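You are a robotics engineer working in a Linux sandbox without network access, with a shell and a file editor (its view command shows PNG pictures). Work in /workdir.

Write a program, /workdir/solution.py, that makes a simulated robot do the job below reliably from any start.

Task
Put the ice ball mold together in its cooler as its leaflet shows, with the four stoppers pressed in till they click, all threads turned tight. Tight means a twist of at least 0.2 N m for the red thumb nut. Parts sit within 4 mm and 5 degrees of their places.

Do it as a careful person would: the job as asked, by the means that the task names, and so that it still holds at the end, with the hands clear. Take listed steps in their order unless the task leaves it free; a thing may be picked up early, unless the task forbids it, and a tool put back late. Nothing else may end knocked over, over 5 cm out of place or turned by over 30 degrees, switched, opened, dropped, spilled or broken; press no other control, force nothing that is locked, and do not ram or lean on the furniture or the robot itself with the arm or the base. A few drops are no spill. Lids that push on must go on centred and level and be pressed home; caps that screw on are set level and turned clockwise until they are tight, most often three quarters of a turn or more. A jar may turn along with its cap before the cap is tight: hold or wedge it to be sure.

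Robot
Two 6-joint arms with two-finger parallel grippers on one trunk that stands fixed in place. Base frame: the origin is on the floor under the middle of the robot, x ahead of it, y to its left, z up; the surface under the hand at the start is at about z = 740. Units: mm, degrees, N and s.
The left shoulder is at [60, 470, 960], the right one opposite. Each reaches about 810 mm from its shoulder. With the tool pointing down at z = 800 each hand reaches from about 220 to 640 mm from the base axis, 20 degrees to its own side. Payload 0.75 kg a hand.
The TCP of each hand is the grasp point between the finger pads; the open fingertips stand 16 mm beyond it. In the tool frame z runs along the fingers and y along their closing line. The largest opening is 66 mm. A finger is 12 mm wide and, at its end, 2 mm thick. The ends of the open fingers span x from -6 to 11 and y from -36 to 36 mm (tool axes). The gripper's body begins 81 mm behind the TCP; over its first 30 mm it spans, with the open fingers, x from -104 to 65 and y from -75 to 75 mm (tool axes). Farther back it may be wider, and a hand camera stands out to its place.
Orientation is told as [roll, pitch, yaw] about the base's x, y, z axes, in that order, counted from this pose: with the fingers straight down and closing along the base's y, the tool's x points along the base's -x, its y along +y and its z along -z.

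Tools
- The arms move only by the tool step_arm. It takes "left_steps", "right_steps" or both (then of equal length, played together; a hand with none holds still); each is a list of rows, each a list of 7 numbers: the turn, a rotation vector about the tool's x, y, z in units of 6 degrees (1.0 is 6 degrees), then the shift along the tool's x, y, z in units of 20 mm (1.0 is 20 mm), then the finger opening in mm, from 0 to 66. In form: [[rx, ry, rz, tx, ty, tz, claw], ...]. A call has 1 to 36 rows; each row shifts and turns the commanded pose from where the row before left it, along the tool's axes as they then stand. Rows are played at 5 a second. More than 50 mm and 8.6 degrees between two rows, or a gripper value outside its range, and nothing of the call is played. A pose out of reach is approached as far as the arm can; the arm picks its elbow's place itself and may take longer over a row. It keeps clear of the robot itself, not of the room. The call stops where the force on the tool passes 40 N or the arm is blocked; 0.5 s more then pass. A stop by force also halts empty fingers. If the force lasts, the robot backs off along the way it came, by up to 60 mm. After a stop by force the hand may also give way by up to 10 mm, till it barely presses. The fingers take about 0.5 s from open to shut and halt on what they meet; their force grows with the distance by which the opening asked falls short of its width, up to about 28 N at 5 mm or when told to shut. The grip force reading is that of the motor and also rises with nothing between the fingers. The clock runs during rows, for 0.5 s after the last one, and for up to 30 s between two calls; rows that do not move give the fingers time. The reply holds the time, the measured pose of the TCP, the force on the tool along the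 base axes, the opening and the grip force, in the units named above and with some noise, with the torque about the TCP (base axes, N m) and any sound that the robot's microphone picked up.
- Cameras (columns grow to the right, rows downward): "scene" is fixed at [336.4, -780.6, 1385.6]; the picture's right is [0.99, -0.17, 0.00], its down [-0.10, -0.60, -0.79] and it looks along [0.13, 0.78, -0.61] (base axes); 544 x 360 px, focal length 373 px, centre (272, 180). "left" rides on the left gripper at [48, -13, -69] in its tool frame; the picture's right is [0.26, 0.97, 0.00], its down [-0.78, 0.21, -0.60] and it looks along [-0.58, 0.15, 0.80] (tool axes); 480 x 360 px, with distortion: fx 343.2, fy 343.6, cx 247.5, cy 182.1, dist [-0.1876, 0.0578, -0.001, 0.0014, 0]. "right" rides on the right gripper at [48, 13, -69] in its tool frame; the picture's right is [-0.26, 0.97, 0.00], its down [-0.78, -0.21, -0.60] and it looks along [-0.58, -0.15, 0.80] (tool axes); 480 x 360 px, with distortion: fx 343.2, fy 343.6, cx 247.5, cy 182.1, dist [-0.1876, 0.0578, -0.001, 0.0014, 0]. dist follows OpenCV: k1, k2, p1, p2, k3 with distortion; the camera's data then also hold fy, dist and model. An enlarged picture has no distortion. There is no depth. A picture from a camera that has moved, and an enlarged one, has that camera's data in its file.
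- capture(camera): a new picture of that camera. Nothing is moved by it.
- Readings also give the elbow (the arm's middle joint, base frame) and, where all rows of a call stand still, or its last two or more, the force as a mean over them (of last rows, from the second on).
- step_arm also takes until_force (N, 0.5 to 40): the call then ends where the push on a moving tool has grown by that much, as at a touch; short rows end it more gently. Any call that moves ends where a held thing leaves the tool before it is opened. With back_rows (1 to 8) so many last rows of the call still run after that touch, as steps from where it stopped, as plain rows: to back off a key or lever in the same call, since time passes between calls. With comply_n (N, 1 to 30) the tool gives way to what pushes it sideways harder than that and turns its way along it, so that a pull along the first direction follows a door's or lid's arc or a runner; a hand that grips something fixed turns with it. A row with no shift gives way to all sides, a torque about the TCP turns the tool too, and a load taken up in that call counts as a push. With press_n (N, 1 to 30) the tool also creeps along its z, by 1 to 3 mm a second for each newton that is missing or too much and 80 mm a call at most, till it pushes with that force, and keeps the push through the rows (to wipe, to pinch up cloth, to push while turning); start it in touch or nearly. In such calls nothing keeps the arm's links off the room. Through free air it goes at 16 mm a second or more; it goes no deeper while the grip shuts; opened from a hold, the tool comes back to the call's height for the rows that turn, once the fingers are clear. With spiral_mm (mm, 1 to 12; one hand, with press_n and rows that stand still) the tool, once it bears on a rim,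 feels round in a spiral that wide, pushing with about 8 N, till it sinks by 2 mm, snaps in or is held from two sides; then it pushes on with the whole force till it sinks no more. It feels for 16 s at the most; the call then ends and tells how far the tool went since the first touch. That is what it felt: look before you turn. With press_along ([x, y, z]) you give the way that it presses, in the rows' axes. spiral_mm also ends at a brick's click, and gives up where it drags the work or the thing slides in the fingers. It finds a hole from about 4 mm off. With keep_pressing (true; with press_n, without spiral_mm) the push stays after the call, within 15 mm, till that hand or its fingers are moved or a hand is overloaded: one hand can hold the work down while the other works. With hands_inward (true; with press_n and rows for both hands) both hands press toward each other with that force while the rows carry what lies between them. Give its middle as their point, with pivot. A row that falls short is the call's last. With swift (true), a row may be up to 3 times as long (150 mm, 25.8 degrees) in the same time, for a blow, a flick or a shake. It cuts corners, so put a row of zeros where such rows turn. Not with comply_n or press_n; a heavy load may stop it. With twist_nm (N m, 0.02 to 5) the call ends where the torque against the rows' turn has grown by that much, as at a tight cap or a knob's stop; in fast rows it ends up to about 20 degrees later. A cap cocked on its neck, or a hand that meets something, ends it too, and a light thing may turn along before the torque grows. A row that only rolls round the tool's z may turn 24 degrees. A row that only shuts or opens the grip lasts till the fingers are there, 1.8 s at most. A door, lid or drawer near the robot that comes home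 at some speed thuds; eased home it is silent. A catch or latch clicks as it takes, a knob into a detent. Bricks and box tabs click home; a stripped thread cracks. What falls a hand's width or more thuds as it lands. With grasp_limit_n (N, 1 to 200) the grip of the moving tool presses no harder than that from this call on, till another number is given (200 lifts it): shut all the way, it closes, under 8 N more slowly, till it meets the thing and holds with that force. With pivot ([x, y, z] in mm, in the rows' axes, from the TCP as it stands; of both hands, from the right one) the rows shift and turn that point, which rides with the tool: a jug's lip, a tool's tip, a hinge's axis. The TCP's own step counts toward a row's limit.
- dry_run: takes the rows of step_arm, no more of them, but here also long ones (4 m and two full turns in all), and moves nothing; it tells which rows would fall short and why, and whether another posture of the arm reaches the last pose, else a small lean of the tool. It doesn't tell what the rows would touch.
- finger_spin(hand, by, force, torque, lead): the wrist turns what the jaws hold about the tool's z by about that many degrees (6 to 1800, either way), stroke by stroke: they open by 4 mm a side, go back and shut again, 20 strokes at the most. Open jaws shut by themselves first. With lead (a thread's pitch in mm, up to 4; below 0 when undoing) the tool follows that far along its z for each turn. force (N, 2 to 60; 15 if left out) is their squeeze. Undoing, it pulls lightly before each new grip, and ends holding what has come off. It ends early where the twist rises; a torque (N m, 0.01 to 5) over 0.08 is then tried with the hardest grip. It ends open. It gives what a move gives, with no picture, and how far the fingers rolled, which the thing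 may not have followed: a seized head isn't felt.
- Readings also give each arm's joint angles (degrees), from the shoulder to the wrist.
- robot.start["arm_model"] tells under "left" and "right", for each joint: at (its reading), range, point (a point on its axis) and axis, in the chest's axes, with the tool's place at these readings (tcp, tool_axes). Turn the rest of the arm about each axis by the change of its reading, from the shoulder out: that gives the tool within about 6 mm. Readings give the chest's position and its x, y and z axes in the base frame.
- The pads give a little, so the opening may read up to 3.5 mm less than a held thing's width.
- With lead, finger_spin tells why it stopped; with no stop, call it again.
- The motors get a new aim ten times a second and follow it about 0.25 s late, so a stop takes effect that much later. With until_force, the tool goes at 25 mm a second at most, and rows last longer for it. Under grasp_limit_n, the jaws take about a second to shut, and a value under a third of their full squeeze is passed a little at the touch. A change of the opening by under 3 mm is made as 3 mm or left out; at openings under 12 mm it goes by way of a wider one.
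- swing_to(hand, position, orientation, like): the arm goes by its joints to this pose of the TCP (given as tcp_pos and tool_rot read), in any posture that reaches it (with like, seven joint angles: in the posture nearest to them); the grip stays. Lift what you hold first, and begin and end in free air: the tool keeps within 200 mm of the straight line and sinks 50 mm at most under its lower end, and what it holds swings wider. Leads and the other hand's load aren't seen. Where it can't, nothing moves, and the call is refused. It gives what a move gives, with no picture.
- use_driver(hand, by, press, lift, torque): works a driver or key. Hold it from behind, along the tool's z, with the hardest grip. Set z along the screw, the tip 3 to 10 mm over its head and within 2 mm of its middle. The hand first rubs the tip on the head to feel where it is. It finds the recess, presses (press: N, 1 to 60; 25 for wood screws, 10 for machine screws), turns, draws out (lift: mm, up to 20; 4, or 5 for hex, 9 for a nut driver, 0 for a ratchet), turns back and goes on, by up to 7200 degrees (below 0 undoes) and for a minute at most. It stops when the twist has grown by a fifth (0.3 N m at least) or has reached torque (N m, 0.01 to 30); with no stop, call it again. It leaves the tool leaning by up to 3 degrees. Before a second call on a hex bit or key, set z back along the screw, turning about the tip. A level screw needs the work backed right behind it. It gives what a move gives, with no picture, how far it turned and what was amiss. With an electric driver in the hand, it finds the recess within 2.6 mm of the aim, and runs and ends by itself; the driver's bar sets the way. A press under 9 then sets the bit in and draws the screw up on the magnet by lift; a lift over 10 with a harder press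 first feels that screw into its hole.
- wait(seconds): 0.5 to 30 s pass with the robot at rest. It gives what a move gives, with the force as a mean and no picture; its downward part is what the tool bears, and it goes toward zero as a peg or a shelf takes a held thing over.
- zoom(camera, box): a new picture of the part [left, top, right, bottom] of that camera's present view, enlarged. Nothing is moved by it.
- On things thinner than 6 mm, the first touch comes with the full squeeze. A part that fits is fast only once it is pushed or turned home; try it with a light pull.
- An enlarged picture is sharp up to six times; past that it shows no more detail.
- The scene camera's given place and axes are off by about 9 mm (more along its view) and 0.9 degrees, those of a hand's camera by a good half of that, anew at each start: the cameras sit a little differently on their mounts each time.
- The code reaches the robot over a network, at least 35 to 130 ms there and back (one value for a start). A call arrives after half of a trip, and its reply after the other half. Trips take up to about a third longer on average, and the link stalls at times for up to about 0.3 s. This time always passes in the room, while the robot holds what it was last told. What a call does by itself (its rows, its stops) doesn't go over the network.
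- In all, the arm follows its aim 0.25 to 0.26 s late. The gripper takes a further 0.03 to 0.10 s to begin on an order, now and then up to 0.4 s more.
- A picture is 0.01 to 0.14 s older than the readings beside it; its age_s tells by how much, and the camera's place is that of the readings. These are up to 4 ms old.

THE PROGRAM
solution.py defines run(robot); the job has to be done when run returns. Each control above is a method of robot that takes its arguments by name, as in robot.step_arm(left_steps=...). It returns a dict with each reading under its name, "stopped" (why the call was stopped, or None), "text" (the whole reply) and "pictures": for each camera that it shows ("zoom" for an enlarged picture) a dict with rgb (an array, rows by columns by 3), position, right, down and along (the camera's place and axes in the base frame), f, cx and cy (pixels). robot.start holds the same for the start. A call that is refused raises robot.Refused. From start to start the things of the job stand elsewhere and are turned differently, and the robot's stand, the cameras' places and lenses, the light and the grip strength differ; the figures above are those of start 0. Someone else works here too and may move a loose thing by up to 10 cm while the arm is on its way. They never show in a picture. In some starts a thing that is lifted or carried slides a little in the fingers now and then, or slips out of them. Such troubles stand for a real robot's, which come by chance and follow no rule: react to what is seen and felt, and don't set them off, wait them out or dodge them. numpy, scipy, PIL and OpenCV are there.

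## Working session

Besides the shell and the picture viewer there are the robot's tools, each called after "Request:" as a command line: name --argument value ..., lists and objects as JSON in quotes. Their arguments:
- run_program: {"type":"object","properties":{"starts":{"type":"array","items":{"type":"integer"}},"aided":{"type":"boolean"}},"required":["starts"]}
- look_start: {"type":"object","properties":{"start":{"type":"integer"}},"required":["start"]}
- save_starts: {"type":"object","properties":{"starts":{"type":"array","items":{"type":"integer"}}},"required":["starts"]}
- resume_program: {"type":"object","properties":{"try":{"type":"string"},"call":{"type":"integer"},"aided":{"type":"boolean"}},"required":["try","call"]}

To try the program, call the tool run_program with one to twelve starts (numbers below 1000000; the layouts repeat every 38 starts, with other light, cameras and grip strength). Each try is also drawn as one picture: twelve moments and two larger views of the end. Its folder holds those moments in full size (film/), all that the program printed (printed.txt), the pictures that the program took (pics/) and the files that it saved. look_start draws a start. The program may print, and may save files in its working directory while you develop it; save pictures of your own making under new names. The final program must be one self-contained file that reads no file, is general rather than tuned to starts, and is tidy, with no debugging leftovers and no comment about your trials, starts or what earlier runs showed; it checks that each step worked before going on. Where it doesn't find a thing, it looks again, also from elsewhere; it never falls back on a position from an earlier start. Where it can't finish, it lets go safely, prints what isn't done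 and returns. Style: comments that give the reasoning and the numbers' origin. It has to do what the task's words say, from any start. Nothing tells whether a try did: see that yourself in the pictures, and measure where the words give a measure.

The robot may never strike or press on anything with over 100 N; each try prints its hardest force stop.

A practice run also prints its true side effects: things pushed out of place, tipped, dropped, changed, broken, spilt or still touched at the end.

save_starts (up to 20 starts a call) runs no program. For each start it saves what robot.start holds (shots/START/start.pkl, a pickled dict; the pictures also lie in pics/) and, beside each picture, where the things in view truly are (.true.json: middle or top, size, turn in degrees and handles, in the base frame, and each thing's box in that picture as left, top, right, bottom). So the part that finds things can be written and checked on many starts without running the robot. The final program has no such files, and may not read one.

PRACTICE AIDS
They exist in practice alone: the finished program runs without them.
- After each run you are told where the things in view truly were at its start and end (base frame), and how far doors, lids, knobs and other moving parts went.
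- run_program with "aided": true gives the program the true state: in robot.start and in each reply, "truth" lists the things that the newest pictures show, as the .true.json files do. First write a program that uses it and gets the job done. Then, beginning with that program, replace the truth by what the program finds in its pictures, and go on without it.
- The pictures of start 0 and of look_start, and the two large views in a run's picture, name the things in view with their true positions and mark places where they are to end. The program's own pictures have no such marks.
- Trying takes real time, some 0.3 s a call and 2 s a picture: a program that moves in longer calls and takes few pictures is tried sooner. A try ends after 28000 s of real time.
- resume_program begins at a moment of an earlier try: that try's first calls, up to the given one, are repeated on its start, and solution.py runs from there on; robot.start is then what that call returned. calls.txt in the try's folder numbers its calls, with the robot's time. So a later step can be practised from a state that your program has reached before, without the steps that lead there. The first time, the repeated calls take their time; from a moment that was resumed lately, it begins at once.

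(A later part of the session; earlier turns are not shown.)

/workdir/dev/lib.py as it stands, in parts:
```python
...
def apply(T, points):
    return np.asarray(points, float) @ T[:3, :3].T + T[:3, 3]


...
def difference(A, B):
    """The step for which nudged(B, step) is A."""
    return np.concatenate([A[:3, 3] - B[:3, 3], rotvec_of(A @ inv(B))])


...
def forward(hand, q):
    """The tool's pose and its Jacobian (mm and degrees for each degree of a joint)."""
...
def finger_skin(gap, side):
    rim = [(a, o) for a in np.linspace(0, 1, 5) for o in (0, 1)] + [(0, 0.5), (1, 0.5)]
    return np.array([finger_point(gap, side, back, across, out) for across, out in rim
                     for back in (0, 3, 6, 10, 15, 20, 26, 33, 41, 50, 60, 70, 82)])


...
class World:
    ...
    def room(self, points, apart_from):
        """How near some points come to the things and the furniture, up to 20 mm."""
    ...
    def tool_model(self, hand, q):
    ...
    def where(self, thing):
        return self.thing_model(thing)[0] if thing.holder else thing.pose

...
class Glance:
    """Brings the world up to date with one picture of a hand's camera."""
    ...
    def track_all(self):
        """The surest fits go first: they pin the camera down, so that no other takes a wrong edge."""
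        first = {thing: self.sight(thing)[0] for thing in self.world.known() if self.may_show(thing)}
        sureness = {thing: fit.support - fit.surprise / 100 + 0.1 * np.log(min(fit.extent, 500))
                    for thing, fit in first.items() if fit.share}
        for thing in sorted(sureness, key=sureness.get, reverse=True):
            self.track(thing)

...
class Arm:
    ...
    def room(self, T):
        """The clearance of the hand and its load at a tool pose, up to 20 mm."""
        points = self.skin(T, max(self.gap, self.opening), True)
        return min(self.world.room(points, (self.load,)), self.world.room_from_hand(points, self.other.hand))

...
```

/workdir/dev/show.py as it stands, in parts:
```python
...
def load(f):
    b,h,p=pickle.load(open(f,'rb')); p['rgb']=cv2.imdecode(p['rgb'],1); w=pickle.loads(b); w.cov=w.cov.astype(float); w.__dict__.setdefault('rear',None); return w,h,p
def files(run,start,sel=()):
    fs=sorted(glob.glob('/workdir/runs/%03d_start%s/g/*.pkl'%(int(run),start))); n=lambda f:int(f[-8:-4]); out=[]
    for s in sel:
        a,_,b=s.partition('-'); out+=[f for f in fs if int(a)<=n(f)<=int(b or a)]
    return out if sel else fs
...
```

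View /workdir/dev/v/a.png

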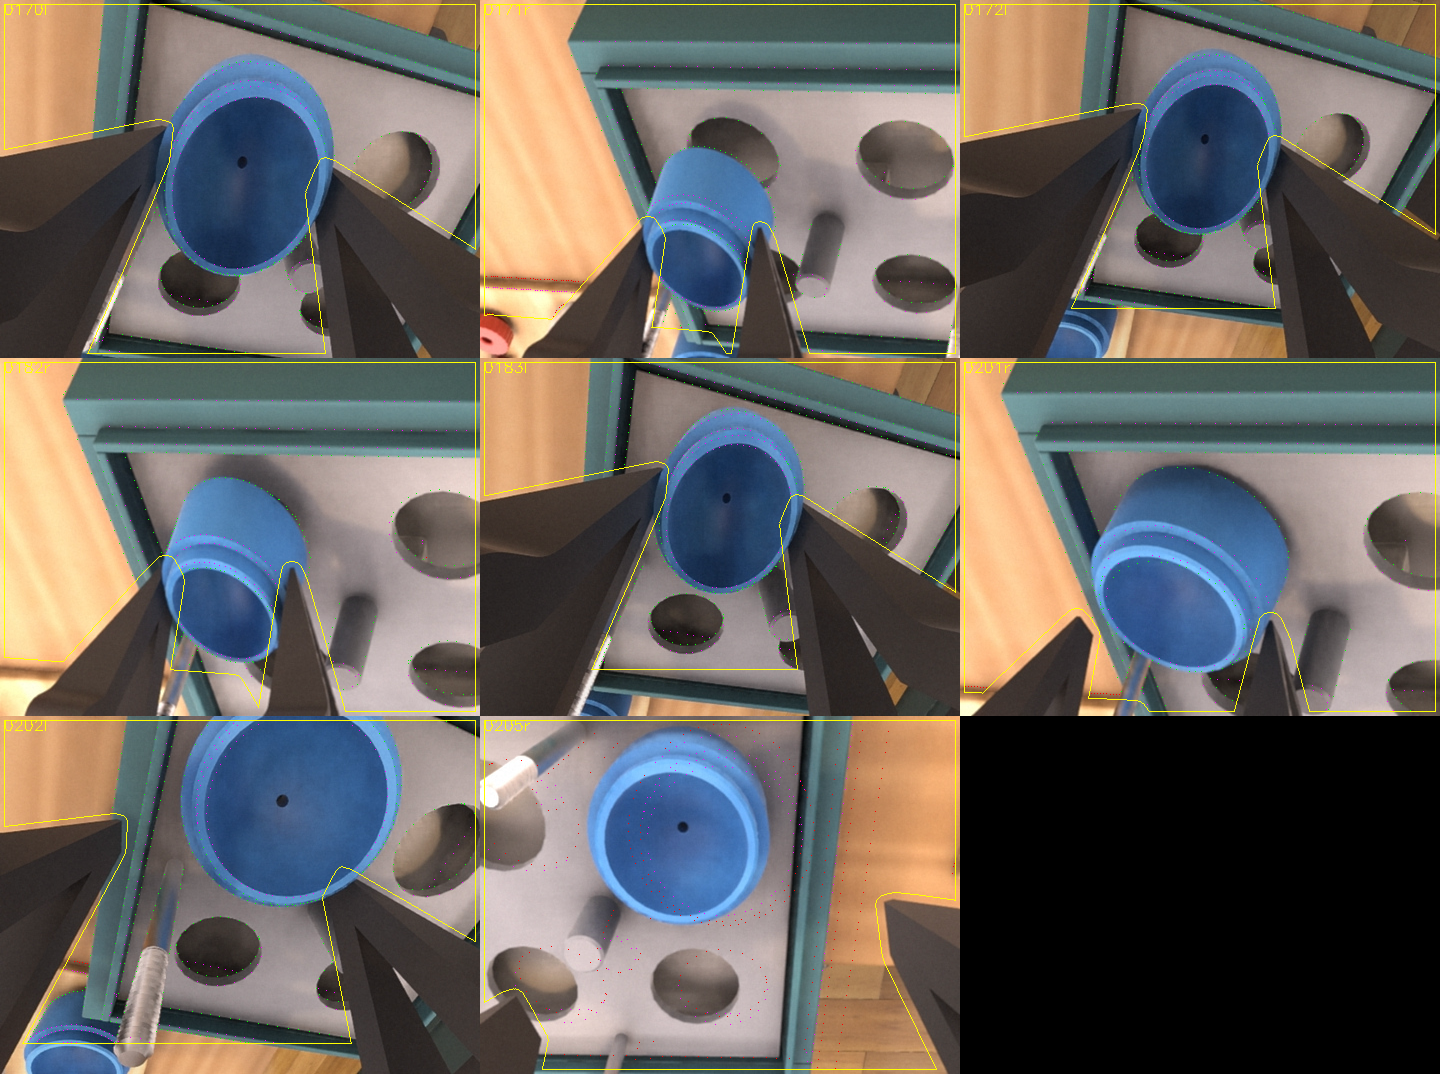

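```bash
cd /workdir/dev; export OMP_NUM_THREADS=1 OPENBLAS_NUM_THREADS=1; cat > t16.py <<'E'
from show import *
run,st=int(sys.argv[1]),int(sys.argv[2]); a,b=int(sys.argv[3]),int(sys.argv[4])
fs=files(run,st); ns=np.array([int(f[-8:-4]) for f in fs])
f=open('/workdir/runs/%03d_start%d/moves.pkl'%(run,st),'rb'); cur=None
while 1:
    try: m=pickle.load(f)
    except EOFError: break
    if a<=m['n']<=b:
        k=max(np.searchsorted(ns,m['n'])-1,0)
        if cur!=k: w,h,p=load(fs[k]); Glance(w,h,p).track_all(); cur=k
        h=m['hand']; T=w.tool_model(h,m['q'])[0]; C=w.where(w.all(CARRIER)[0])
        P=apply(inv(T)@C,[(61,0,82),(-61,0,82)]); P=P[np.argsort(norm(P-(48,0,-60),axis=1))]
        print(m['n'],h[0],m['push'],'err',difference(forward(h,m['q'])[0],forward(h,m['path'][-1])[0])[:3].round(1),'rod',P[0].round(1),P[1].round(0),m['F'])
E
python3 t16.py 33 28 169 306 | cut -c1-150
```

```text
169 l 0.0 err [-1.6 -0.2 -0.5] rod [-24.4 -28.3 -24.7] [-25.  94. -24.] [1.3, -1.5, 3.9]
173 l 0.0 err [-2.1 -3.4  2.7] rod [-24.  -28.2 -40.5] [-23.  94. -39.] [-3.1, 2.8, 6.2]
174 l 0.0 err [-2.2 -3.7  2.5] rod [-24.2 -28.2 -40.9] [-23.  94. -39.] [-0.5, -1.3, 5.4]
175 l 0.0 err [-2.2 -3.5  2.5] rod [-24.1 -28.2 -40.9] [-23.  94. -39.] [-4.1, 4.7, 4.2]
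176 l 0.0 err [-2.2 -3.5  2.4] rod [-24.1 -28.2 -40.9] [-23.  94. -40.] [2.6, -6.7, 5.1]
177 l 0.0 err [-2.6 -3.   2.4] rod [-23.9 -28.6 -40.7] [-22.  93. -39.] [-5.2, 3.0, 4.6]
178 l 0.0 err [-2.5 -3.2  2.3] rod [-23.9 -28.6 -40.9] [-23.  93. -40.] [2.5, -7.6, 6.1]
179 l 0.0 err [-2.6 -3.2  2.4] rod [-23.8 -28.8 -40.8] [-23.  93. -40.] [-4.8, 2.7, 6.1]
180 l 0.0 err [-2.6 -3.1  2.3] rod [-23.8 -28.7 -40.8] [-23.  93. -40.] [0.0, -5.1, 7.3]
181 l 0.0 err [-2.4 -3.2  2.3] rod [-23.7 -28.7 -40.9] [-23.  93. -40.] [3.2, -10.1, 9.1]
184 l 0.0 err [-0.8 -1.6  1.1] rod [-24.  -28.1 -41.1] [-24.  94. -42.] [-8.3, 6.0, 6.4]
185 l 0.0 err [-1.1 -0.6  2.3] rod [-23.2 -28.3 -39.9] [-23.  94. -41.] [9.9, -21.2, 2.4]
186 l 0.0 err [-1.7 -1.7  1.9] rod [-24.  -28.4 -40.9] [-23.  94. -41.] [-4.1, -0.6, 10.3]
187 l 0.0 err [-1.7 -1.8  1.9] rod [-24.1 -28.4 -40.9] [-23.  94. -41.] [1.4, -9.2, 8.6]
188 l 0.0 err [-1.7 -1.7  1.9] rod [-24.  -28.4 -40.9] [-23.  94. -41.] [-1.2, -5.2, 8.3]
189 l 0.0 err [-1.6 -1.7  2. ] rod [-23.9 -28.3 -40.8] [-23.  94. -41.] [-1.5, -4.8, 10.1]
190 l 0.0 err [-1.3 -2.1  1.8] rod [-24.1 -28.1 -41.2] [-24.  94. -41.] [2.3, -11.5, 11.3]
191 l 0.0 err [-1.  -2.5  0.9] rod [-24.  -28.  -42.2] [-24.  94. -42.] [5.1, -16.4, 11.6]
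192 l 0 err [ 0.  -3.9  4.4] rod [-24.6 -26.8 -45.5] [-24.  95. -46.] [3.7, -12.7, 14.6]
193 l 3 err [-0.1 -3.6  4.1] rod [-24.5 -26.9 -45.7] [-24.  95. -46.] [-5.0, -0.8, 14.4]
194 l 6 err [ 2.8  1.  -0.7] rod [-18.5 -24.2 -49.5] [-22.  98. -49.] [-2.6, -2.8, 12.9]
195 l 0 err [2.7 1.3 0.8] rod [-18.1 -24.4 -49.5] [-22.  98. -49.] [4.6, -12.4, 6.9]
196 l 3 err [3.1 1.4 0.7] rod [-17.9 -24.  -49.6] [-22.  98. -49.] [-7.3, 6.1, 15.4]
197 l 6 err [3.2 1.7 0.4] rod [-17.7 -23.9 -49.8] [-22.  98. -49.] [0.0, -4.7, 17.2]
199 l 0.0 err [  8.2  13.4 -16.3] rod [  0.7 -14.  -43.4] [-10. 107. -39.] [1.6, -3.6, -7.9]
203 l 0.0 err [  8.3   6.5 -11.9] rod [-151.1  -22.7  232.5] [-134.   94.  263.] [5.1, -5.5, 2.3]
204 r 0.0 err [0.4 1.1 8. ] rod [ 33.3 -25.9  53.8] [-84. -59.  57.] [-11.7, -16.1, -3.0]
206 r 0.0 err [0.2 0.5 1.6] rod [ 31.3 -19.9  48.7] [-90. -26.  42.] [5.9, 7.5, 0.5]
208 r 0.0 err [-0.8  1.2  2.5] rod [ 33.1 -19.3 -12. ] [-89. -25. -19.] [1.6, 3.3, 4.0]
210 r 0.0 err [ 0.6 -0.3 -1.1] rod [ 32.5 -21.2 -19.6] [-89. -27. -28.] [1.0, 1.1, 4.6]
211 r 0.0 err [ 1.2  0.4 -0.9] rod [ 32.1 -20.5 -41.4] [-89. -27. -50.] [-1.0, -1.1, 3.8]
212 r 0.0 err [ 0.7  0.1 -1.1] rod [ 32.3 -20.8 -41.7] [-89. -27. -50.] [-1.8, -3.4, -4.6]
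214 r 0.0 err [ 0.6  0.1 -0.7] rod [ 25.4 -19.8  43.6] [-96. -26.  34.] [0.4, -0.5, -7.0]
217 r 0.0 err [ 0.5 -1.2 -1.6] rod [ 40.2  26.6 -16.7] [ 40. -95. -17.] [1.5, 1.5, 3.6]
221 r 0.0 err [-0.3 -0.3  0.7] rod [ 39.3  28.8 -29.2] [ 37. -93. -35.] [1.9, 2.3, 6.1]
224 r 0.0 err [ 1.2  0.3 -0.2] rod [ 40.1  26.6 -30.4] [ 34. -95. -37.] [10.9, 14.4, -1.3]
225 r 0.0 err [ 0.6 -0.5 -0.1] rod [ 40.7  27.4 -30.2] [ 36. -94. -37.] [-9.0, -12.4, -0.1]
226 r 0.0 err [ 0.6 -0.4 -0.3] rod [ 40.6  27.3 -30.5] [ 36. -94. -37.] [-8.6, -12.6, 1.2]
227 r 0.0 err [ 0.4 -0.6 -0.2] rod [ 40.7  27.4 -30.6] [ 36. -94. -37.] [-8.5, -13.1, 0.3]
228 r 0 err [1.7 1.3 2.8] rod [ 39.4  26.6 -33.7] [ 34. -95. -41.] [1.6, 2.2, 6.3]
229 r 3 err [1.5 1.6 1.6] rod [ 39.   26.8 -35.1] [ 34. -95. -42.] [-5.4, -7.6, 4.4]
230 r 0 err [1.4 1.6 3.1] rod [ 39.   26.9 -35.1] [ 34. -95. -42.] [2.2, 4.4, 6.3]
231 r 3 err [1.4 2.6 2. ] rod [ 38.3  27.1 -35.9] [ 34. -95. -43.] [8.0, 10.8, 8.8]
232 r 6 err [1.4 2.5 1.9] rod [ 38.4  27.2 -36. ] [ 34. -95. -44.] [6.8, 9.5, 7.5]
234 r 0.0 err [-0.3  0.2 -0.7] rod [ 40.6  28.9 -13.6] [ 35. -93. -19.] [0.9, 0.0, -7.2]
238 l 0.0 err [-4.2  8.3 -7.3] rod [  62.8 -476.7  152.4] [ -59. -482.  148.] [-5.5, -0.9, -3.6]
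239 r 0.0 err [-0.   1.4 -3.5] rod [ 19.9 -47.  146.3] [-34.  57. 181.] [4.9, 8.9, 1.7]
241 l 0.0 err [  6.7   7.7 -10.1] rod [-150.9  -22.5  235.2] [-134.   94.  266.] [3.6, -3.1, 1.8]
242 r 0.0 err [-0.  -2.   1.4] rod [41.7 24.8 49.1] [ 41. -97.  48.] [-8.3, -12.4, -2.8]
244 r 0.0 err [-0.3 -0.8 -3.2] rod [ 42.1  25.5 -16.4] [ 41. -96. -15.] [1.7, 3.6, 2.9]
246 r 0.0 err [-2.  -2.2 -2.8] rod [ 44.3  26.5 -42.2] [ 43. -95. -39.] [-4.4, -5.3, 3.0]
247 r 0.0 err [0.9 1.  0.8] rod [ 41.3  24.2 -38. ] [ 40. -98. -36.] [-5.8, -7.9, -0.5]
249 r 0.0 err [ 1.3  1.6 -1.6] rod [33.6 21.5 46. ] [  32. -101.   47.] [1.7, 1.4, -7.3]
251 r 0.0 err [ 1.   0.  -0.7] rod [38.9 28.6 -9.1] [ 38. -92. -25.] [1.1, 1.8, 4.8]
255 r 0.0 err [ 1.6 -0.1  0.5] rod [ 44.   30.3 -24.3] [ 45. -91. -39.] [1.4, 2.5, 2.6]
256 r 0.0 err [ 0.6  1.  -0.3] rod [ 42.9  31.4 -25.6] [ 44. -90. -40.] [-7.0, -9.8, 0.8]
259 r 0.0 err [-2.2  1.6 -2.1] rod [ 43.9  33.8 -26.6] [ 47. -88. -37.] [7.9, 10.8, -3.2]
260 r 0.0 err [-1.6  0.8 -1.8] rod [ 44.5  33.4 -26.4] [ 46. -88. -39.] [-5.8, -6.9, 0.7]
261 r 0.0 err [ 0.7 -1.1 -0.1] rod [ 45.7  31.1 -25.1] [ 48. -90. -38.] [-8.0, -10.1, -0.1]
262 r 0.0 err [ 1.5 -0.9  1.4] rod [ 45.2  30.1 -23.9] [ 47. -91. -36.] [-8.0, -12.2, 0.8]
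263 r 0.0 err [ 1.1 -0.8  1.4] rod [ 45.   30.5 -24.2] [ 47. -91. -36.] [0.6, 1.5, 2.0]
264 r 0.0 err [0.8 0.1 0.2] rod [ 44.5  31.  -25.1] [ 47. -90. -37.] [6.2, 7.9, -1.7]
265 r 0 err [0.4 1.9 3.4] rod [ 43.6  31.9 -28.1] [ 46. -89. -41.] [-6.8, -8.2, 5.9]
266 r 3 err [0.3 2.  2.7] rod [ 43.6  32.1 -28.6] [ 46. -89. -41.] [3.7, 7.1, 7.5]
267 r 6 err [0.5 1.9 2.5] rod [ 43.8  32.  -28.7] [ 46. -89. -42.] [0.5, 0.6, 6.7]
268 r 0.0 err [ 0.2 -0.3 -1.7] rod [ 43.4  31.7 -26.6] [ 46. -90. -39.] [3.3, 5.0, -5.3]
269 r 0.0 err [ 0.7  1.6 -0.7] rod [ 43.1  31.4 -24.7] [ 46. -90. -37.] [3.9, 7.7, -6.6]
270 r 0.0 err [-0.  -1.6 -1.1] rod [ 46.2  31.6 -25.4] [ 47. -90. -38.] [-2.0, -2.6, -4.2]
271 r 0.0 err [-0.8 -1.1 -1.1] rod [ 45.4  32.7 -25.4] [ 48. -89. -37.] [-1.1, -0.6, -5.3]
272 r 0.0 err [ 0.6 -0.5 -0.4] rod [ 45.   31.1 -24.6] [ 47. -90. -37.] [3.3, 5.3, -5.2]
275 r 0.0 err [ 0.8 -0.4  1.1] rod [ 44.8  30.8 -24.1] [ 47. -91. -36.] [-6.8, -10.7, 0.7]
276 r 0.0 err [0.1 0.1 0.9] rod [ 44.3  31.5 -24.3] [ 46. -90. -37.] [-2.3, -4.5, 1.8]
277 r 0 err [-0.1  0.3  2.7] rod [ 45.1  32.2 -28.9] [ 47. -89. -41.] [0.9, 2.1, 5.1]
278 r 3 err [0.1 0.3 2.5] rod [ 45.1  32.  -29. ] [ 47. -89. -41.] [-4.5, -7.8, 5.9]
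279 r 6 err [0.1 0.3 2.5] rod [ 45.1  32.  -29.1] [ 47. -89. -41.] [1.5, 2.4, 9.3]
280 r 0.0 err [-0.8 -0.7  0.1] rod [ 44.9  32.4 -25.1] [ 47. -89. -37.] [0.8, 2.0, -7.6]
281 r 0.0 err [-0.2 -0.8 -0.9] rod [ 45.2  32.  -25.1] [ 47. -89. -37.] [0.1, -0.6, -2.7]
284 r 0.0 err [ 5.2 -1.  -1.7] rod [ 52.4  25.2 -21.7] [ 56. -96. -31.] [10.0, 12.0, -4.6]
285 r 0.0 err [-1.7  1.7  0.1] rod [ 48.6  32.  -21.9] [ 51. -90. -31.] [-8.9, -9.7, 1.0]
286 r 0.0 err [-0.3 -0.2  0.2] rod [ 49.8  30.7 -22.5] [ 53. -91. -32.] [-8.6, -10.6, 1.1]
287 r 0 err [-0.   0.7  4. ] rod [ 49.8  30.7 -25.2] [ 53. -91. -34.] [-5.7, -7.0, 7.6]
288 r 3 err [-0.1  0.8  3.9] rod [ 49.7  30.9 -25.4] [ 53. -91. -35.] [-6.4, -6.5, 7.2]
289 r 6 err [0.2 1.3 3.2] rod [ 49.6  30.5 -26. ] [ 52. -91. -35.] [-6.1, -6.8, 9.2]
290 r 0.0 err [0.6 0.2 0.9] rod [ 48.   29.7 -21.2] [ 51. -92. -31.] [3.9, 5.7, -7.2]
291 r 0.0 err [ 0.7 -0.1  1. ] rod [ 49.1  29.7 -21.1] [ 52. -92. -30.] [-8.7, -9.9, 0.5]
294 r 0.0 err [ 5.6 -4.8 -2.1] rod [ 58.6  22.9 -18. ] [ 62. -99. -20.] [9.2, 12.2, -4.1]
295 r 0.0 err [ 2.2 -1.9 -0.5] rod [ 54.8  26.6 -18.9] [ 59. -95. -22.] [-8.5, -10.8, 1.3]
296 r 0.0 err [ 2.3 -2.2 -0.9] rod [ 54.9  26.5 -20. ] [ 58. -95. -22.] [-10.2, -10.0, 1.0]
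297 r 0.0 err [ 1.3 -0.6  0.2] rod [ 52.9  27.7 -19.8] [ 57. -94. -22.] [-3.0, -3.9, -4.6]
298 r 0.0 err [ 1.1 -0.2  0.1] rod [ 52.5  28.1 -19.9] [ 57. -94. -22.] [8.2, 9.9, -3.5]
299 r 0.0 err [-0.  -1.4 -1.4] rod [ 54.   29.3 -21. ] [ 58. -93. -23.] [9.5, 9.8, -4.0]
300 r 0.0 err [1.2 0.7 0.9] rod [ 51.4  27.9 -19.4] [ 56. -94. -22.] [5.4, 5.4, -4.2]
301 r 0.0 err [-0.9 -1.2 -2.5] rod [ 54.2  30.4 -22.2] [ 59. -92. -25.] [10.4, 12.3, -5.3]
302 r 0 err [-0.8  0.3  0.8] rod [ 54.1  30.3 -25.5] [ 59. -92. -28.] [-7.5, -9.7, 2.7]
303 r 0 err [0.4 0.6 1.4] rod [ 54.4  29.1 -25.8] [ 59. -93. -29.] [4.1, 5.0, 6.7]
304 r 3 err [0.4 0.6 1.3] rod [ 54.6  28.8 -25.9] [ 58. -93. -29.] [-3.8, -4.5, 5.0]
305 r 6 err [0.3 0.5 1.4] rod [ 54.7  28.8 -26. ] [ 58. -93. -29.] [-3.7, -3.8, 5.7]
```

```bash
cd /workdir/runs; grep -h "cpu " 03[0-3]*/log.txt 024*/log.txt; for d in 033_start13 032_start1; do awk '{print $3}' $d/calls.txt | sort | uniq -c | sort -rn | head -5; head -5 $d/calls.txt | cut -c1-200; ls $d/pics | wc -l; done; grep -h "sees" 033_start13/log.txt 032_start1/log.txt 024*/log.txt | awk '{print $6}' | sort -n | uniq -c; ls -l --time-style=full-iso 033_start*/g/0*.pkl | awk '{print $7, $9}' | awk -F'[ /]' '{if(!($2 in a)){a[$2]=$1}; b[$2]=$1} END{for(k in a) print k,a[k],b[k]}'
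```

```text
1094 1553 cpu 93.136253037 real 3311.256517648697
 786 2065 cpu 205.051452792 real 2640.15327835083
1095 1915 cpu 150.647778604 real 8197.960728645325
 115  258 cpu 30.513127469 real 372.5335991382599
   1094 s
1 1.3 s swing_to
2 5.1 s step_arm
3 5.9 s swing_to
4 11.7 s step_arm
5 14.6 s step_arm
620
    963 s
1 0.9 s swing_to
2 4.5 s step_arm
3 5.5 s swing_to
4 12.0 s step_arm
5 15.1 s step_arm
0
     44 0
     35 1
     59 2
     86 3
    136 4
     82 5
     49 6
     25 7
      6 8
033_start28 20:28:47.384776714 22:07:58.328544407
033_start2 20:28:49.279968779 21:12:32.838757433
033_start31 20:28:49.340544530 20:34:44.812618086
033_start13 20:28:49.904544554 21:19:28.917859166ls: cannot access '032_start1/pics': No such file or directory
```

```bash
cd /workdir/dev; ./lg 33 13 "took|rests|wrench" | awk '$1>=690' | head -90
```

```text
 761 1131 == checkpoint 761 18 setting a stopper in its place
 761 1131 plan stopper left 1.2 [634.19 369.61 749.93] 1 lean 6 5 to [378.39  24.13 845.96] False
 791 1167 == checkpoint 791 19 setting a stopper in its place
 791 1167 plan stopper left 1.3 [633.63 327.56 750.16] 0 lean 10 10 to [310.75  24.31 845.86] False
 824 1206 == checkpoint 824 20 setting a stopper in its place
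 824 1206 plan stopper left 7.1 [610.69 522.31 748.9 ] 91 lean 26 65 to [379.03  91.95 845.85] False
 856 1246 == checkpoint 856 21 setting a stopper in its place
 856 1246 plan stopper left 8.3 [611.2  251.48 755.94] 90 lean 33 20 to [359. 184. 748.] True
 879 1285 plan stopper left 3.9 [359.44 183.88 747.74] 90 lean 10 10 to [359. 184. 748.] True
 898 1306 plan stopper left 27.7 [359.36 183.69 747.61] 89 lean 28 65 to [311.4   92.41 845.8 ] False
 904 1316   [step_arm] {'stopped': 'stopped in row 6 (left hand): the force on the tool passed its limit at 46 N (the readings are from after the stop); the commanded pose is now the measure
 904 1316 SETBACK the left arm stopped: stopped in row 6 (left hand): the force on the tool passed its limit at 46 N (the readings are from after the stop); the commanded pose is now the mea
 905 1317   [step_arm] {'stops so far': '1, the hardest at 46 N'}
 906 1318   [step_arm] {'stops so far': '1, the hardest at 46 N'}
 907 1320   [step_arm] {'stops so far': '1, the hardest at 46 N'}
 907 1320 plan stopper left 4.0 [359.5  183.78 747.28] 89 lean 10 10 to [359. 184. 748.] True
 908 1322   [swing_to] {'stops so far': '1, the hardest at 46 N'}
 909 1327   [step_arm] {'stops so far': '1, the hardest at 46 N'}
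 911 1328   [step_arm] {'stops so far': '1, the hardest at 46 N'}
 913 1329   [step_arm] {'stops so far': '1, the hardest at 46 N'}
 914 1331   [step_arm] {'stops so far': '1, the hardest at 46 N'}
 915 1332   [step_arm] {'stops so far': '1, the hardest at 46 N'}
 916 1333   [step_arm] {'stops so far': '1, the hardest at 46 N'}
 917 1335   [step_arm] {'stops so far': '1, the hardest at 46 N'}
 919 1336   [step_arm] {'stops so far': '1, the hardest at 46 N'}
 921 1338   [step_arm] {'stops so far': '1, the hardest at 46 N'}
 922 1339   [step_arm] {'stops so far': '1, the hardest at 46 N'}
 923 1340   [step_arm] {'stops so far': '1, the hardest at 46 N'}
 924 1342   [step_arm] {'stops so far': '1, the hardest at 46 N'}
 925 1343   [step_arm] {'stops so far': '1, the hardest at 46 N'}
 926 1343 plan stopper left 3.9 [359.44 184.64 747.71] 89 lean 10 10 to [359. 184. 748.] True
 927 1347   [step_arm] {'stops so far': '1, the hardest at 46 N'}
 929 1349   [step_arm] {'stops so far': '1, the hardest at 46 N'}
 931 1350   [step_arm] {'stops so far': '1, the hardest at 46 N'}
 932 1351   [step_arm] {'stops so far': '1, the hardest at 46 N'}
 933 1353   [step_arm] {'stops so far': '1, the hardest at 46 N'}
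 934 1354   [step_arm] {'stops so far': '1, the hardest at 46 N'}
 936 1356   [step_arm] {'stops so far': '1, the hardest at 46 N'}
 938 1358   [step_arm] {'stops so far': '1, the hardest at 46 N'}
 939 1359   [step_arm] {'stops so far': '1, the hardest at 46 N'}
 940 1360   [step_arm] {'stops so far': '1, the hardest at 46 N'}
 941 1361   [step_arm] {'stops so far': '1, the hardest at 46 N'}
 942 1363   [step_arm] {'stops so far': '1, the hardest at 46 N'}
 943 1363 plan stopper left 27.6 [358.87 184.55 747.72] 90 lean 29 65 to [311.39  92.42 845.8 ] False
 944 1371   [step_arm] {'stops so far': '1, the hardest at 46 N'}
 945 1374   [step_arm] {'stops so far': '1, the hardest at 46 N'}
 947 1375   [step_arm] {'stops so far': '1, the hardest at 46 N'}
 949 1376   [step_arm] {'stops so far': '1, the hardest at 46 N'}
 950 1378   [step_arm] {'stops so far': '1, the hardest at 46 N'}
 951 1379   [step_arm] {'stops so far': '1, the hardest at 46 N'}
 952 1380   [step_arm] {'stops so far': '1, the hardest at 46 N'}
 953 1381   [step_arm] {'stops so far': '1, the hardest at 46 N'}
 954 1383   [step_arm] {'stops so far': '1, the hardest at 46 N'}
 956 1391   [step_arm] {'stops so far': '1, the hardest at 46 N'}
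 960 1393   [step_arm] {'stops so far': '1, the hardest at 46 N'}
 961 1394   [step_arm] {'stops so far': '1, the hardest at 46 N'}
 962 1395   [step_arm] {'stops so far': '1, the hardest at 46 N'}
 963 1396   [step_arm] {'stops so far': '1, the hardest at 46 N'}
 966 1397   [step_arm] {'stops so far': '1, the hardest at 46 N'}
 967 1397   [step_arm] {'stops so far': '1, the hardest at 46 N'}
 968 1398   [step_arm] {'stops so far': '1, the hardest at 46 N'}
 969 1399   [step_arm] {'stops so far': '1, the hardest at 46 N'}
 970 1400   [step_arm] {'stops so far': '1, the hardest at 46 N'}
 971 1401   [step_arm] {'stops so far': '1, the hardest at 46 N'}
 972 1402   [step_arm] {'stops so far': '1, the hardest at 46 N'}
 973 1404   [step_arm] {'stops so far': '1, the hardest at 46 N'}
 974 1405   [step_arm] {'stops so far': '1, the hardest at 46 N'}
 975 1406   [step_arm] {'stops so far': '1, the hardest at 46 N'}
 977 1406 == checkpoint 977 22 pressing a stopper home
 978 1414   [step_arm] {'stops so far': '1, the hardest at 46 N'}
 981 1416   [step_arm] {'stops so far': '1, the hardest at 46 N'}
 982 1417   [step_arm] {'stops so far': '1, the hardest at 46 N'}
 983 1417   [step_arm] {'stops so far': '1, the hardest at 46 N'}
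 984 1418   [step_arm] {'stops so far': '1, the hardest at 46 N'}
 985 1419   [step_arm] {'stops so far': '1, the hardest at 46 N'}
 986 1420   [step_arm] {'stops so far': '1, the hardest at 46 N'}
 987 1422   [step_arm] {'stops so far': '1, the hardest at 46 N'}
 988 1423   [step_arm] {'heard': 'snap', 'stops so far': '1, the hardest at 46 N'}
 989 1424   [step_arm] {'stops so far': '1, the hardest at 46 N'}
 990 1426   [step_arm] {'stops so far': '1, the hardest at 46 N'}
 992 1426 == checkpoint 992 23 pressing a stopper home
 993 1428   [step_arm] {'stops so far': '1, the hardest at 46 N'}
 996 1430   [step_arm] {'stops so far': '1, the hardest at 46 N'}
 997 1431   [step_arm] {'stops so far': '1, the hardest at 46 N'}
 998 1432   [step_arm] {'stops so far': '1, the hardest at 46 N'}
 999 1433   [step_arm] {'stops so far': '1, the hardest at 46 N'}
1000 1434   [step_arm] {'stops so far': '1, the hardest at 46 N'}
1001 1435   [step_arm] {'heard': 'snap', 'stops so far': '1, the hardest at 46 N'}
1002 1437   [step_arm] {'stops so far': '1, the hardest at 46 N'}
1003 1438   [step_arm] {'stops so far': '1, the hardest at 46 N'}
```

```bash
cd /workdir/dev; export OMP_NUM_THREADS=1 OPENBLAS_NUM_THREADS=1; sed -i 's/above |/above |stops so far|/' lg; cat > t17.py <<'E'
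from show import *
run,st=int(sys.argv[1]),int(sys.argv[2]); a,b=int(sys.argv[3]),int(sys.argv[4])
fs=files(run,st); ns=np.array([int(f[-8:-4]) for f in fs])
f=open('/workdir/runs/%03d_start%d/moves.pkl'%(run,st),'rb'); cur=None
while 1:
    try: m=pickle.load(f)
    except EOFError: break
    if a<=m['n']<=b:
        k=max(np.searchsorted(ns,m['n'])-1,0)
        if cur!=k: w,h,p=load(fs[k]); Glance(w,h,p).track_all(); cur=k
        h=m['hand']; T=w.tool_model(h,m['q'])[0]
        rooms=[round(float(w.room(apply(T,s),())),1) for s in (finger_skin(round(w.gap[h]),1),finger_skin(round(w.gap[h]),-1),*HAND_BODY)]
        print(m['n'],h[0],m['push'],T[:3,3],'err',difference(forward(h,m['q'])[0],forward(h,m['path'][-1])[0])[:3].round(1),m['q'].round(),rooms,m['F'])
E
python3 t17.py 33 13 897 906;python3 t17.py 33 13 943 976; python3 t17.py 33 13 824 856; grep " 904 " /workdir/runs/033_start13/log.txt | cut -c1-600; python3 show.py 33 13 899-902 944-975 c=3
```

```text
899 l 0.0 [335.36 231.38 816.63] err [ 1.1 -1.7 -0.3] [ -30.   12.  134.  -61.   22. -118.] [20.0, 20.0, 20.0, 20.0, 20.0, 20.0] [4.2, -3.0, -0.7]
901 l 0.0 [338.39 212.97 779.41] err [-1.8 -1.3 -0.1] [ -33.   21.  131.  -76.   19. -104.] [19.8, 15.9, 20.0, 20.0, 20.0, 20.0] [-4.0, 4.5, 4.4]
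903 l 0.0 [340.29 211.74 774.22] err [-0.5 -0.7 -1.9] [ -33.   22.  131.  -77.   19. -102.] [11.0, 10.5, 20.0, 20.0, 19.8, 20.0] [-3.9, 3.1, 4.5]
906 l 0.0 [341.25 209.77 786.55] err [ 1.3  1.6 -1.6] [ -33.   20.  131.  -73.   20. -108.] [19.8, 18.1, 20.0, 20.0, 20.0, 20.0] [6.5, -5.9, -9.0]
945 l 0.0 [306.26 206.29 814.  ] err [-1.8 -1.4 -2.8] [-56.  12. 134.  56.  21. 117.] [19.8, 20.0, 20.0, 20.0, 20.0, 20.0] [3.9, -6.5, -2.5]
947 l 0.0 [325.69 203.8  776.27] err [-1.9  1.  -3.7] [-53.  21. 132.  71.  18. 103.] [12.9, 20.0, 19.8, 20.0, 19.5, 20.0] [-3.8, 2.4, 4.1]
949 l 0.0 [329.68 202.87 773.19] err [ 0.2  0.7 -3.3] [-53.  22. 131.  73.  17. 102.] [10.1, 9.9, 18.1, 20.0, 19.2, 20.0] [-3.2, 4.6, 4.4]
950 l 0.0 [336.88 200.34 755.76] err [-2.8  0.8 -1.4] [-52.  26. 130.  82.  17.  93.] [-2.4, 2.5, 17.3, 20.0, 16.0, 19.8] [-11.8, 11.1, 15.3]
951 l 0.0 [337.   200.24 755.84] err [-2.7  0.6 -1.3] [-52.  26. 129.  80.  17.  96.] [-2.4, 2.5, 17.2, 20.0, 15.2, 19.8] [-8.8, 8.2, 6.7]
952 l 0.0 [337.22 200.11 756.02] err [-2.5  0.5 -1.1] [-52.  26. 129.  81.  17.  94.] [-2.2, 2.5, 17.3, 20.0, 15.5, 19.8] [-10.6, 7.5, 7.7]
954 l 0.0 [343.17 195.23 778.85] err [ 1.6 -2.3 -1.4] [-52.  22. 129.  73.  17. 103.] [9.5, 15.2, 11.0, 20.0, 19.5, 20.0] [4.3, -3.8, -7.9]
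956 l 0.0 [319.97 101.89 898.13] err [ 2.9  4.  -7.1] [-33.  32.  92. -57.  80. 122.] [19.5, 19.5, 20.0, 20.0, 19.8, 20.0] [2.0, -0.4, 4.1]
960 l 0.0 [321.48 102.48 880.58] err [ 5.   5.2 -5.2] [-31.  37.  93. -64.  82. 129.] [1.8, -1.0, 19.5, 20.0, 19.5, 20.0] [1.1, -0.1, 5.2]
961 l 0.0 [314.82  97.24 882.6 ] err [-1.6 -0.1 -3.2] [-32.  37.  93. -64.  83. 130.] [1.2, 1.5, 19.5, 20.0, 17.5, 20.0] [3.9, -2.7, -4.4]
962 l 0.0 [316.6   98.42 883.84] err [ 0.2  1.2 -2. ] [-32.  37.  93. -65.  83. 130.] [1.5, 0.3, 19.5, 20.0, 19.2, 20.0] [4.6, -3.4, -5.0]
963 l 0.0 [316.66  98.06 884.21] err [ 0.3  0.9 -1.6] [-32.  37.  93. -65.  83. 130.] [1.8, -0.2, 19.5, 20.0, 18.8, 20.0] [5.8, -3.2, -5.5]
966 l 0.0 [316.49  96.49 884.78] err [ 0.3 -0.6  0.3] [-32.  37.  93. -66.  83. 132.] [1.2, -1.5, 19.5, 20.0, 16.8, 20.0] [0.5, -1.1, 3.8]
967 l 0.0 [316.29  96.44 884.63] err [ 0.1 -0.7  0.1] [-32.  37.  94. -66.  83. 131.] [1.0, -1.2, 19.5, 20.0, 17.2, 20.0] [-2.7, 0.8, -1.6]
968 l 0.0 [316.37  96.61 884.83] err [ 0.2 -0.5  0.3] [-32.  37.  93. -66.  83. 131.] [1.0, -1.2, 19.5, 20.0, 17.2, 20.0] [-2.8, 1.9, -3.1]
969 l 0.0 [316.21  96.99 884.44] err [-0.  -0.1 -0.1] [-32.  37.  93. -66.  83. 131.] [0.5, -1.0, 19.5, 20.0, 17.4, 20.0] [-0.1, 1.1, -2.5]
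970 l 0 [316.25  97.36 877.5 ] err [ 0.   0.3 -0.6] [-32.  38.  93. -66.  83. 132.] [0.5, -0.5, 19.5, 20.0, 14.5, 20.0] [-2.5, 2.7, 3.9]
971 l 0 [316.24  97.38 877.33] err [-0.   0.3  0.7] [-32.  38.  93. -66.  83. 132.] [0.5, -0.5, 19.5, 20.0, 14.8, 20.0] [-4.7, 3.4, 3.4]
972 l 3 [315.9   96.96 874.62] err [-0.3 -0.1 -2. ] [-32.  38.  93. -66.  83. 132.] [0.5, -0.2, 19.5, 20.0, 13.5, 20.0] [-2.2, 2.2, 2.9]
974 l 0.0 [326.28 105.83 894.49] err [ 0.5 -0.7 -1. ] [-30.  37.  92. -65.  85. 129.] [4.4, 2.7, 20.0, 20.0, 19.5, 20.0] [0.9, -1.9, -6.1]
826 l 0.0 [567.16 488.98 820.65] err [-1.3 -0.2  1. ] [ -4.  31.  97.  28.  35. 114.] [19.8, 20.0, 19.8, 19.8, 19.8, 19.8] [3.7, 0.5, 3.9]
828 l 0.0 [582.02 500.89 783.02] err [-0.9  0.6  1.2] [ -2.  38.  94.  30.  32. 113.] [19.8, 20.0, 19.8, 19.8, 19.8, 19.8] [-9.1, -0.6, 3.5]
830 l 0.0 [584.64 502.15 776.67] err [ 0.3  0.8 -1.4] [ -2.  39.  93.  28.  31. 114.] [10.9, 11.3, 19.8, 19.8, 19.8, 19.8] [-10.5, -0.7, 4.3]
831 l 0.0 [592.34 507.42 756.68] err [ 0.6  0.3 -1.5] [ -1.  42.  90.  28.  31. 115.] [1.9, 1.5, 19.8, 19.8, 19.8, 19.8] [-10.5, -0.2, 4.7]
833 l 0.0 [593.47 509.01 776.28] err [ 0.2  0.1 -2.4] [ -1.  40.  90.  27.  33. 116.] [9.2, 9.8, 19.8, 19.8, 19.8, 19.8] [5.2, 0.2, -8.1]
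835 l 0.0 [386.63  94.71 895.14] err [ 0.6 -1.3 -4.9] [-30.  55.  55. -58. 106. 122.] [19.5, 19.5, 20.0, 20.0, 20.0, 20.0] [-14.2, 7.7, 2.7]
839 l 0.0 [388.67  95.55 879.5 ] err [ 0.4 -1.5 -2.6] [-30.  57.  55. -57. 105. 124.] [2.3, 2.7, 20.0, 20.0, 20.0, 20.0] [-11.5, 6.0, 3.8]
840 l 0.0 [389.08  95.88 879.62] err [ 0.8 -1.1 -2.5] [-30.  57.  55. -57. 105. 123.] [2.7, 2.7, 20.0, 20.0, 20.0, 20.0] [7.6, -4.8, -6.0]
841 l 0.0 [389.81  96.13 882.74] err [ 1.5 -0.8  0.7] [-30.  56.  55. -57. 105. 124.] [1.4, 1.8, 20.0, 20.0, 20.0, 20.0] [13.0, -7.9, -6.1]
842 l 0.0 [389.59  96.4  882.95] err [ 1.3 -0.6  0.9] [-30.  56.  55. -57. 105. 123.] [1.2, 1.8, 20.0, 20.0, 20.0, 20.0] [7.7, -5.6, -4.5]
845 l 0.0 [389.28  96.52 882.35] err [ 0.8 -0.6  1.2] [-30.  56.  55. -57. 105. 123.] [-1.0, -0.2, 20.0, 20.0, 20.0, 20.0] [10.0, -5.4, -0.7]
846 l 0.0 [388.83  98.16 880.89] err [ 0.4  1.  -0.2] [-29.  56.  56. -57. 105. 124.] [-2.8, 1.8, 20.0, 20.0, 20.0, 20.0] [14.7, -6.9, -3.9]
847 l 0.0 [388.23  97.35 881.27] err [-0.2  0.2  0.1] [-29.  56.  56. -57. 105. 123.] [-2.2, 1.5, 20.0, 20.0, 20.0, 20.0] [-3.1, 1.7, -2.9]
848 l 0 [388.33  97.27 875.45] err [-0.1  0.1  0.8] [-29.  57.  56. -57. 104. 124.] [-2.0, 1.8, 20.0, 20.0, 20.0, 20.0] [-7.9, 5.1, 3.0]
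849 l 0 [388.63  96.95 873.52] err [ 0.2 -0.2  0.4] [-29.  57.  56. -57. 104. 124.] [-1.5, 1.2, 20.0, 20.0, 20.0, 20.0] [4.3, -1.1, 3.5]
850 l 3 [388.4   97.29 872.59] err [ 0.   0.1 -0.5] [-29.  57.  56. -56. 104. 124.] [-2.0, 1.5, 20.0, 20.0, 20.0, 20.0] [-7.6, 4.2, 2.6]
851 l 6 [388.42  97.42 872.13] err [ 0.   0.3 -1. ] [-29.  57.  56. -56. 104. 124.] [-1.8, 1.8, 20.0, 20.0, 20.0, 20.0] [-1.3, 0.6, 2.7]
853 l 0.0 [399.82 105.93 888.86] err [-0.3  1.2 -4.3] [-28.  57.  53. -56. 107. 122.] [2.6, 6.6, 20.0, 20.0, 20.0, 20.0] [-0.7, -0.3, -6.3]
 904 1316   [step_arm] {'stopped': 'stopped in row 6 (left hand): the force on the tool passed its limit at 46 N (the readings are from after the stop); the commanded pose is now the measured one', 'stops so far': '1, the hardest at 46 N', 'stopped in row 6 (left hand)': 'the force on the tool passed its limit at 46 N (the readings are from after the stop); the commanded pose is now the measured one'}
 904 1316 SETBACK the left arm stopped: stopped in row 6 (left hand): the force on the tool passed its limit at 46 N (the readings are from after the stop); the commanded pose is now the measured one
```

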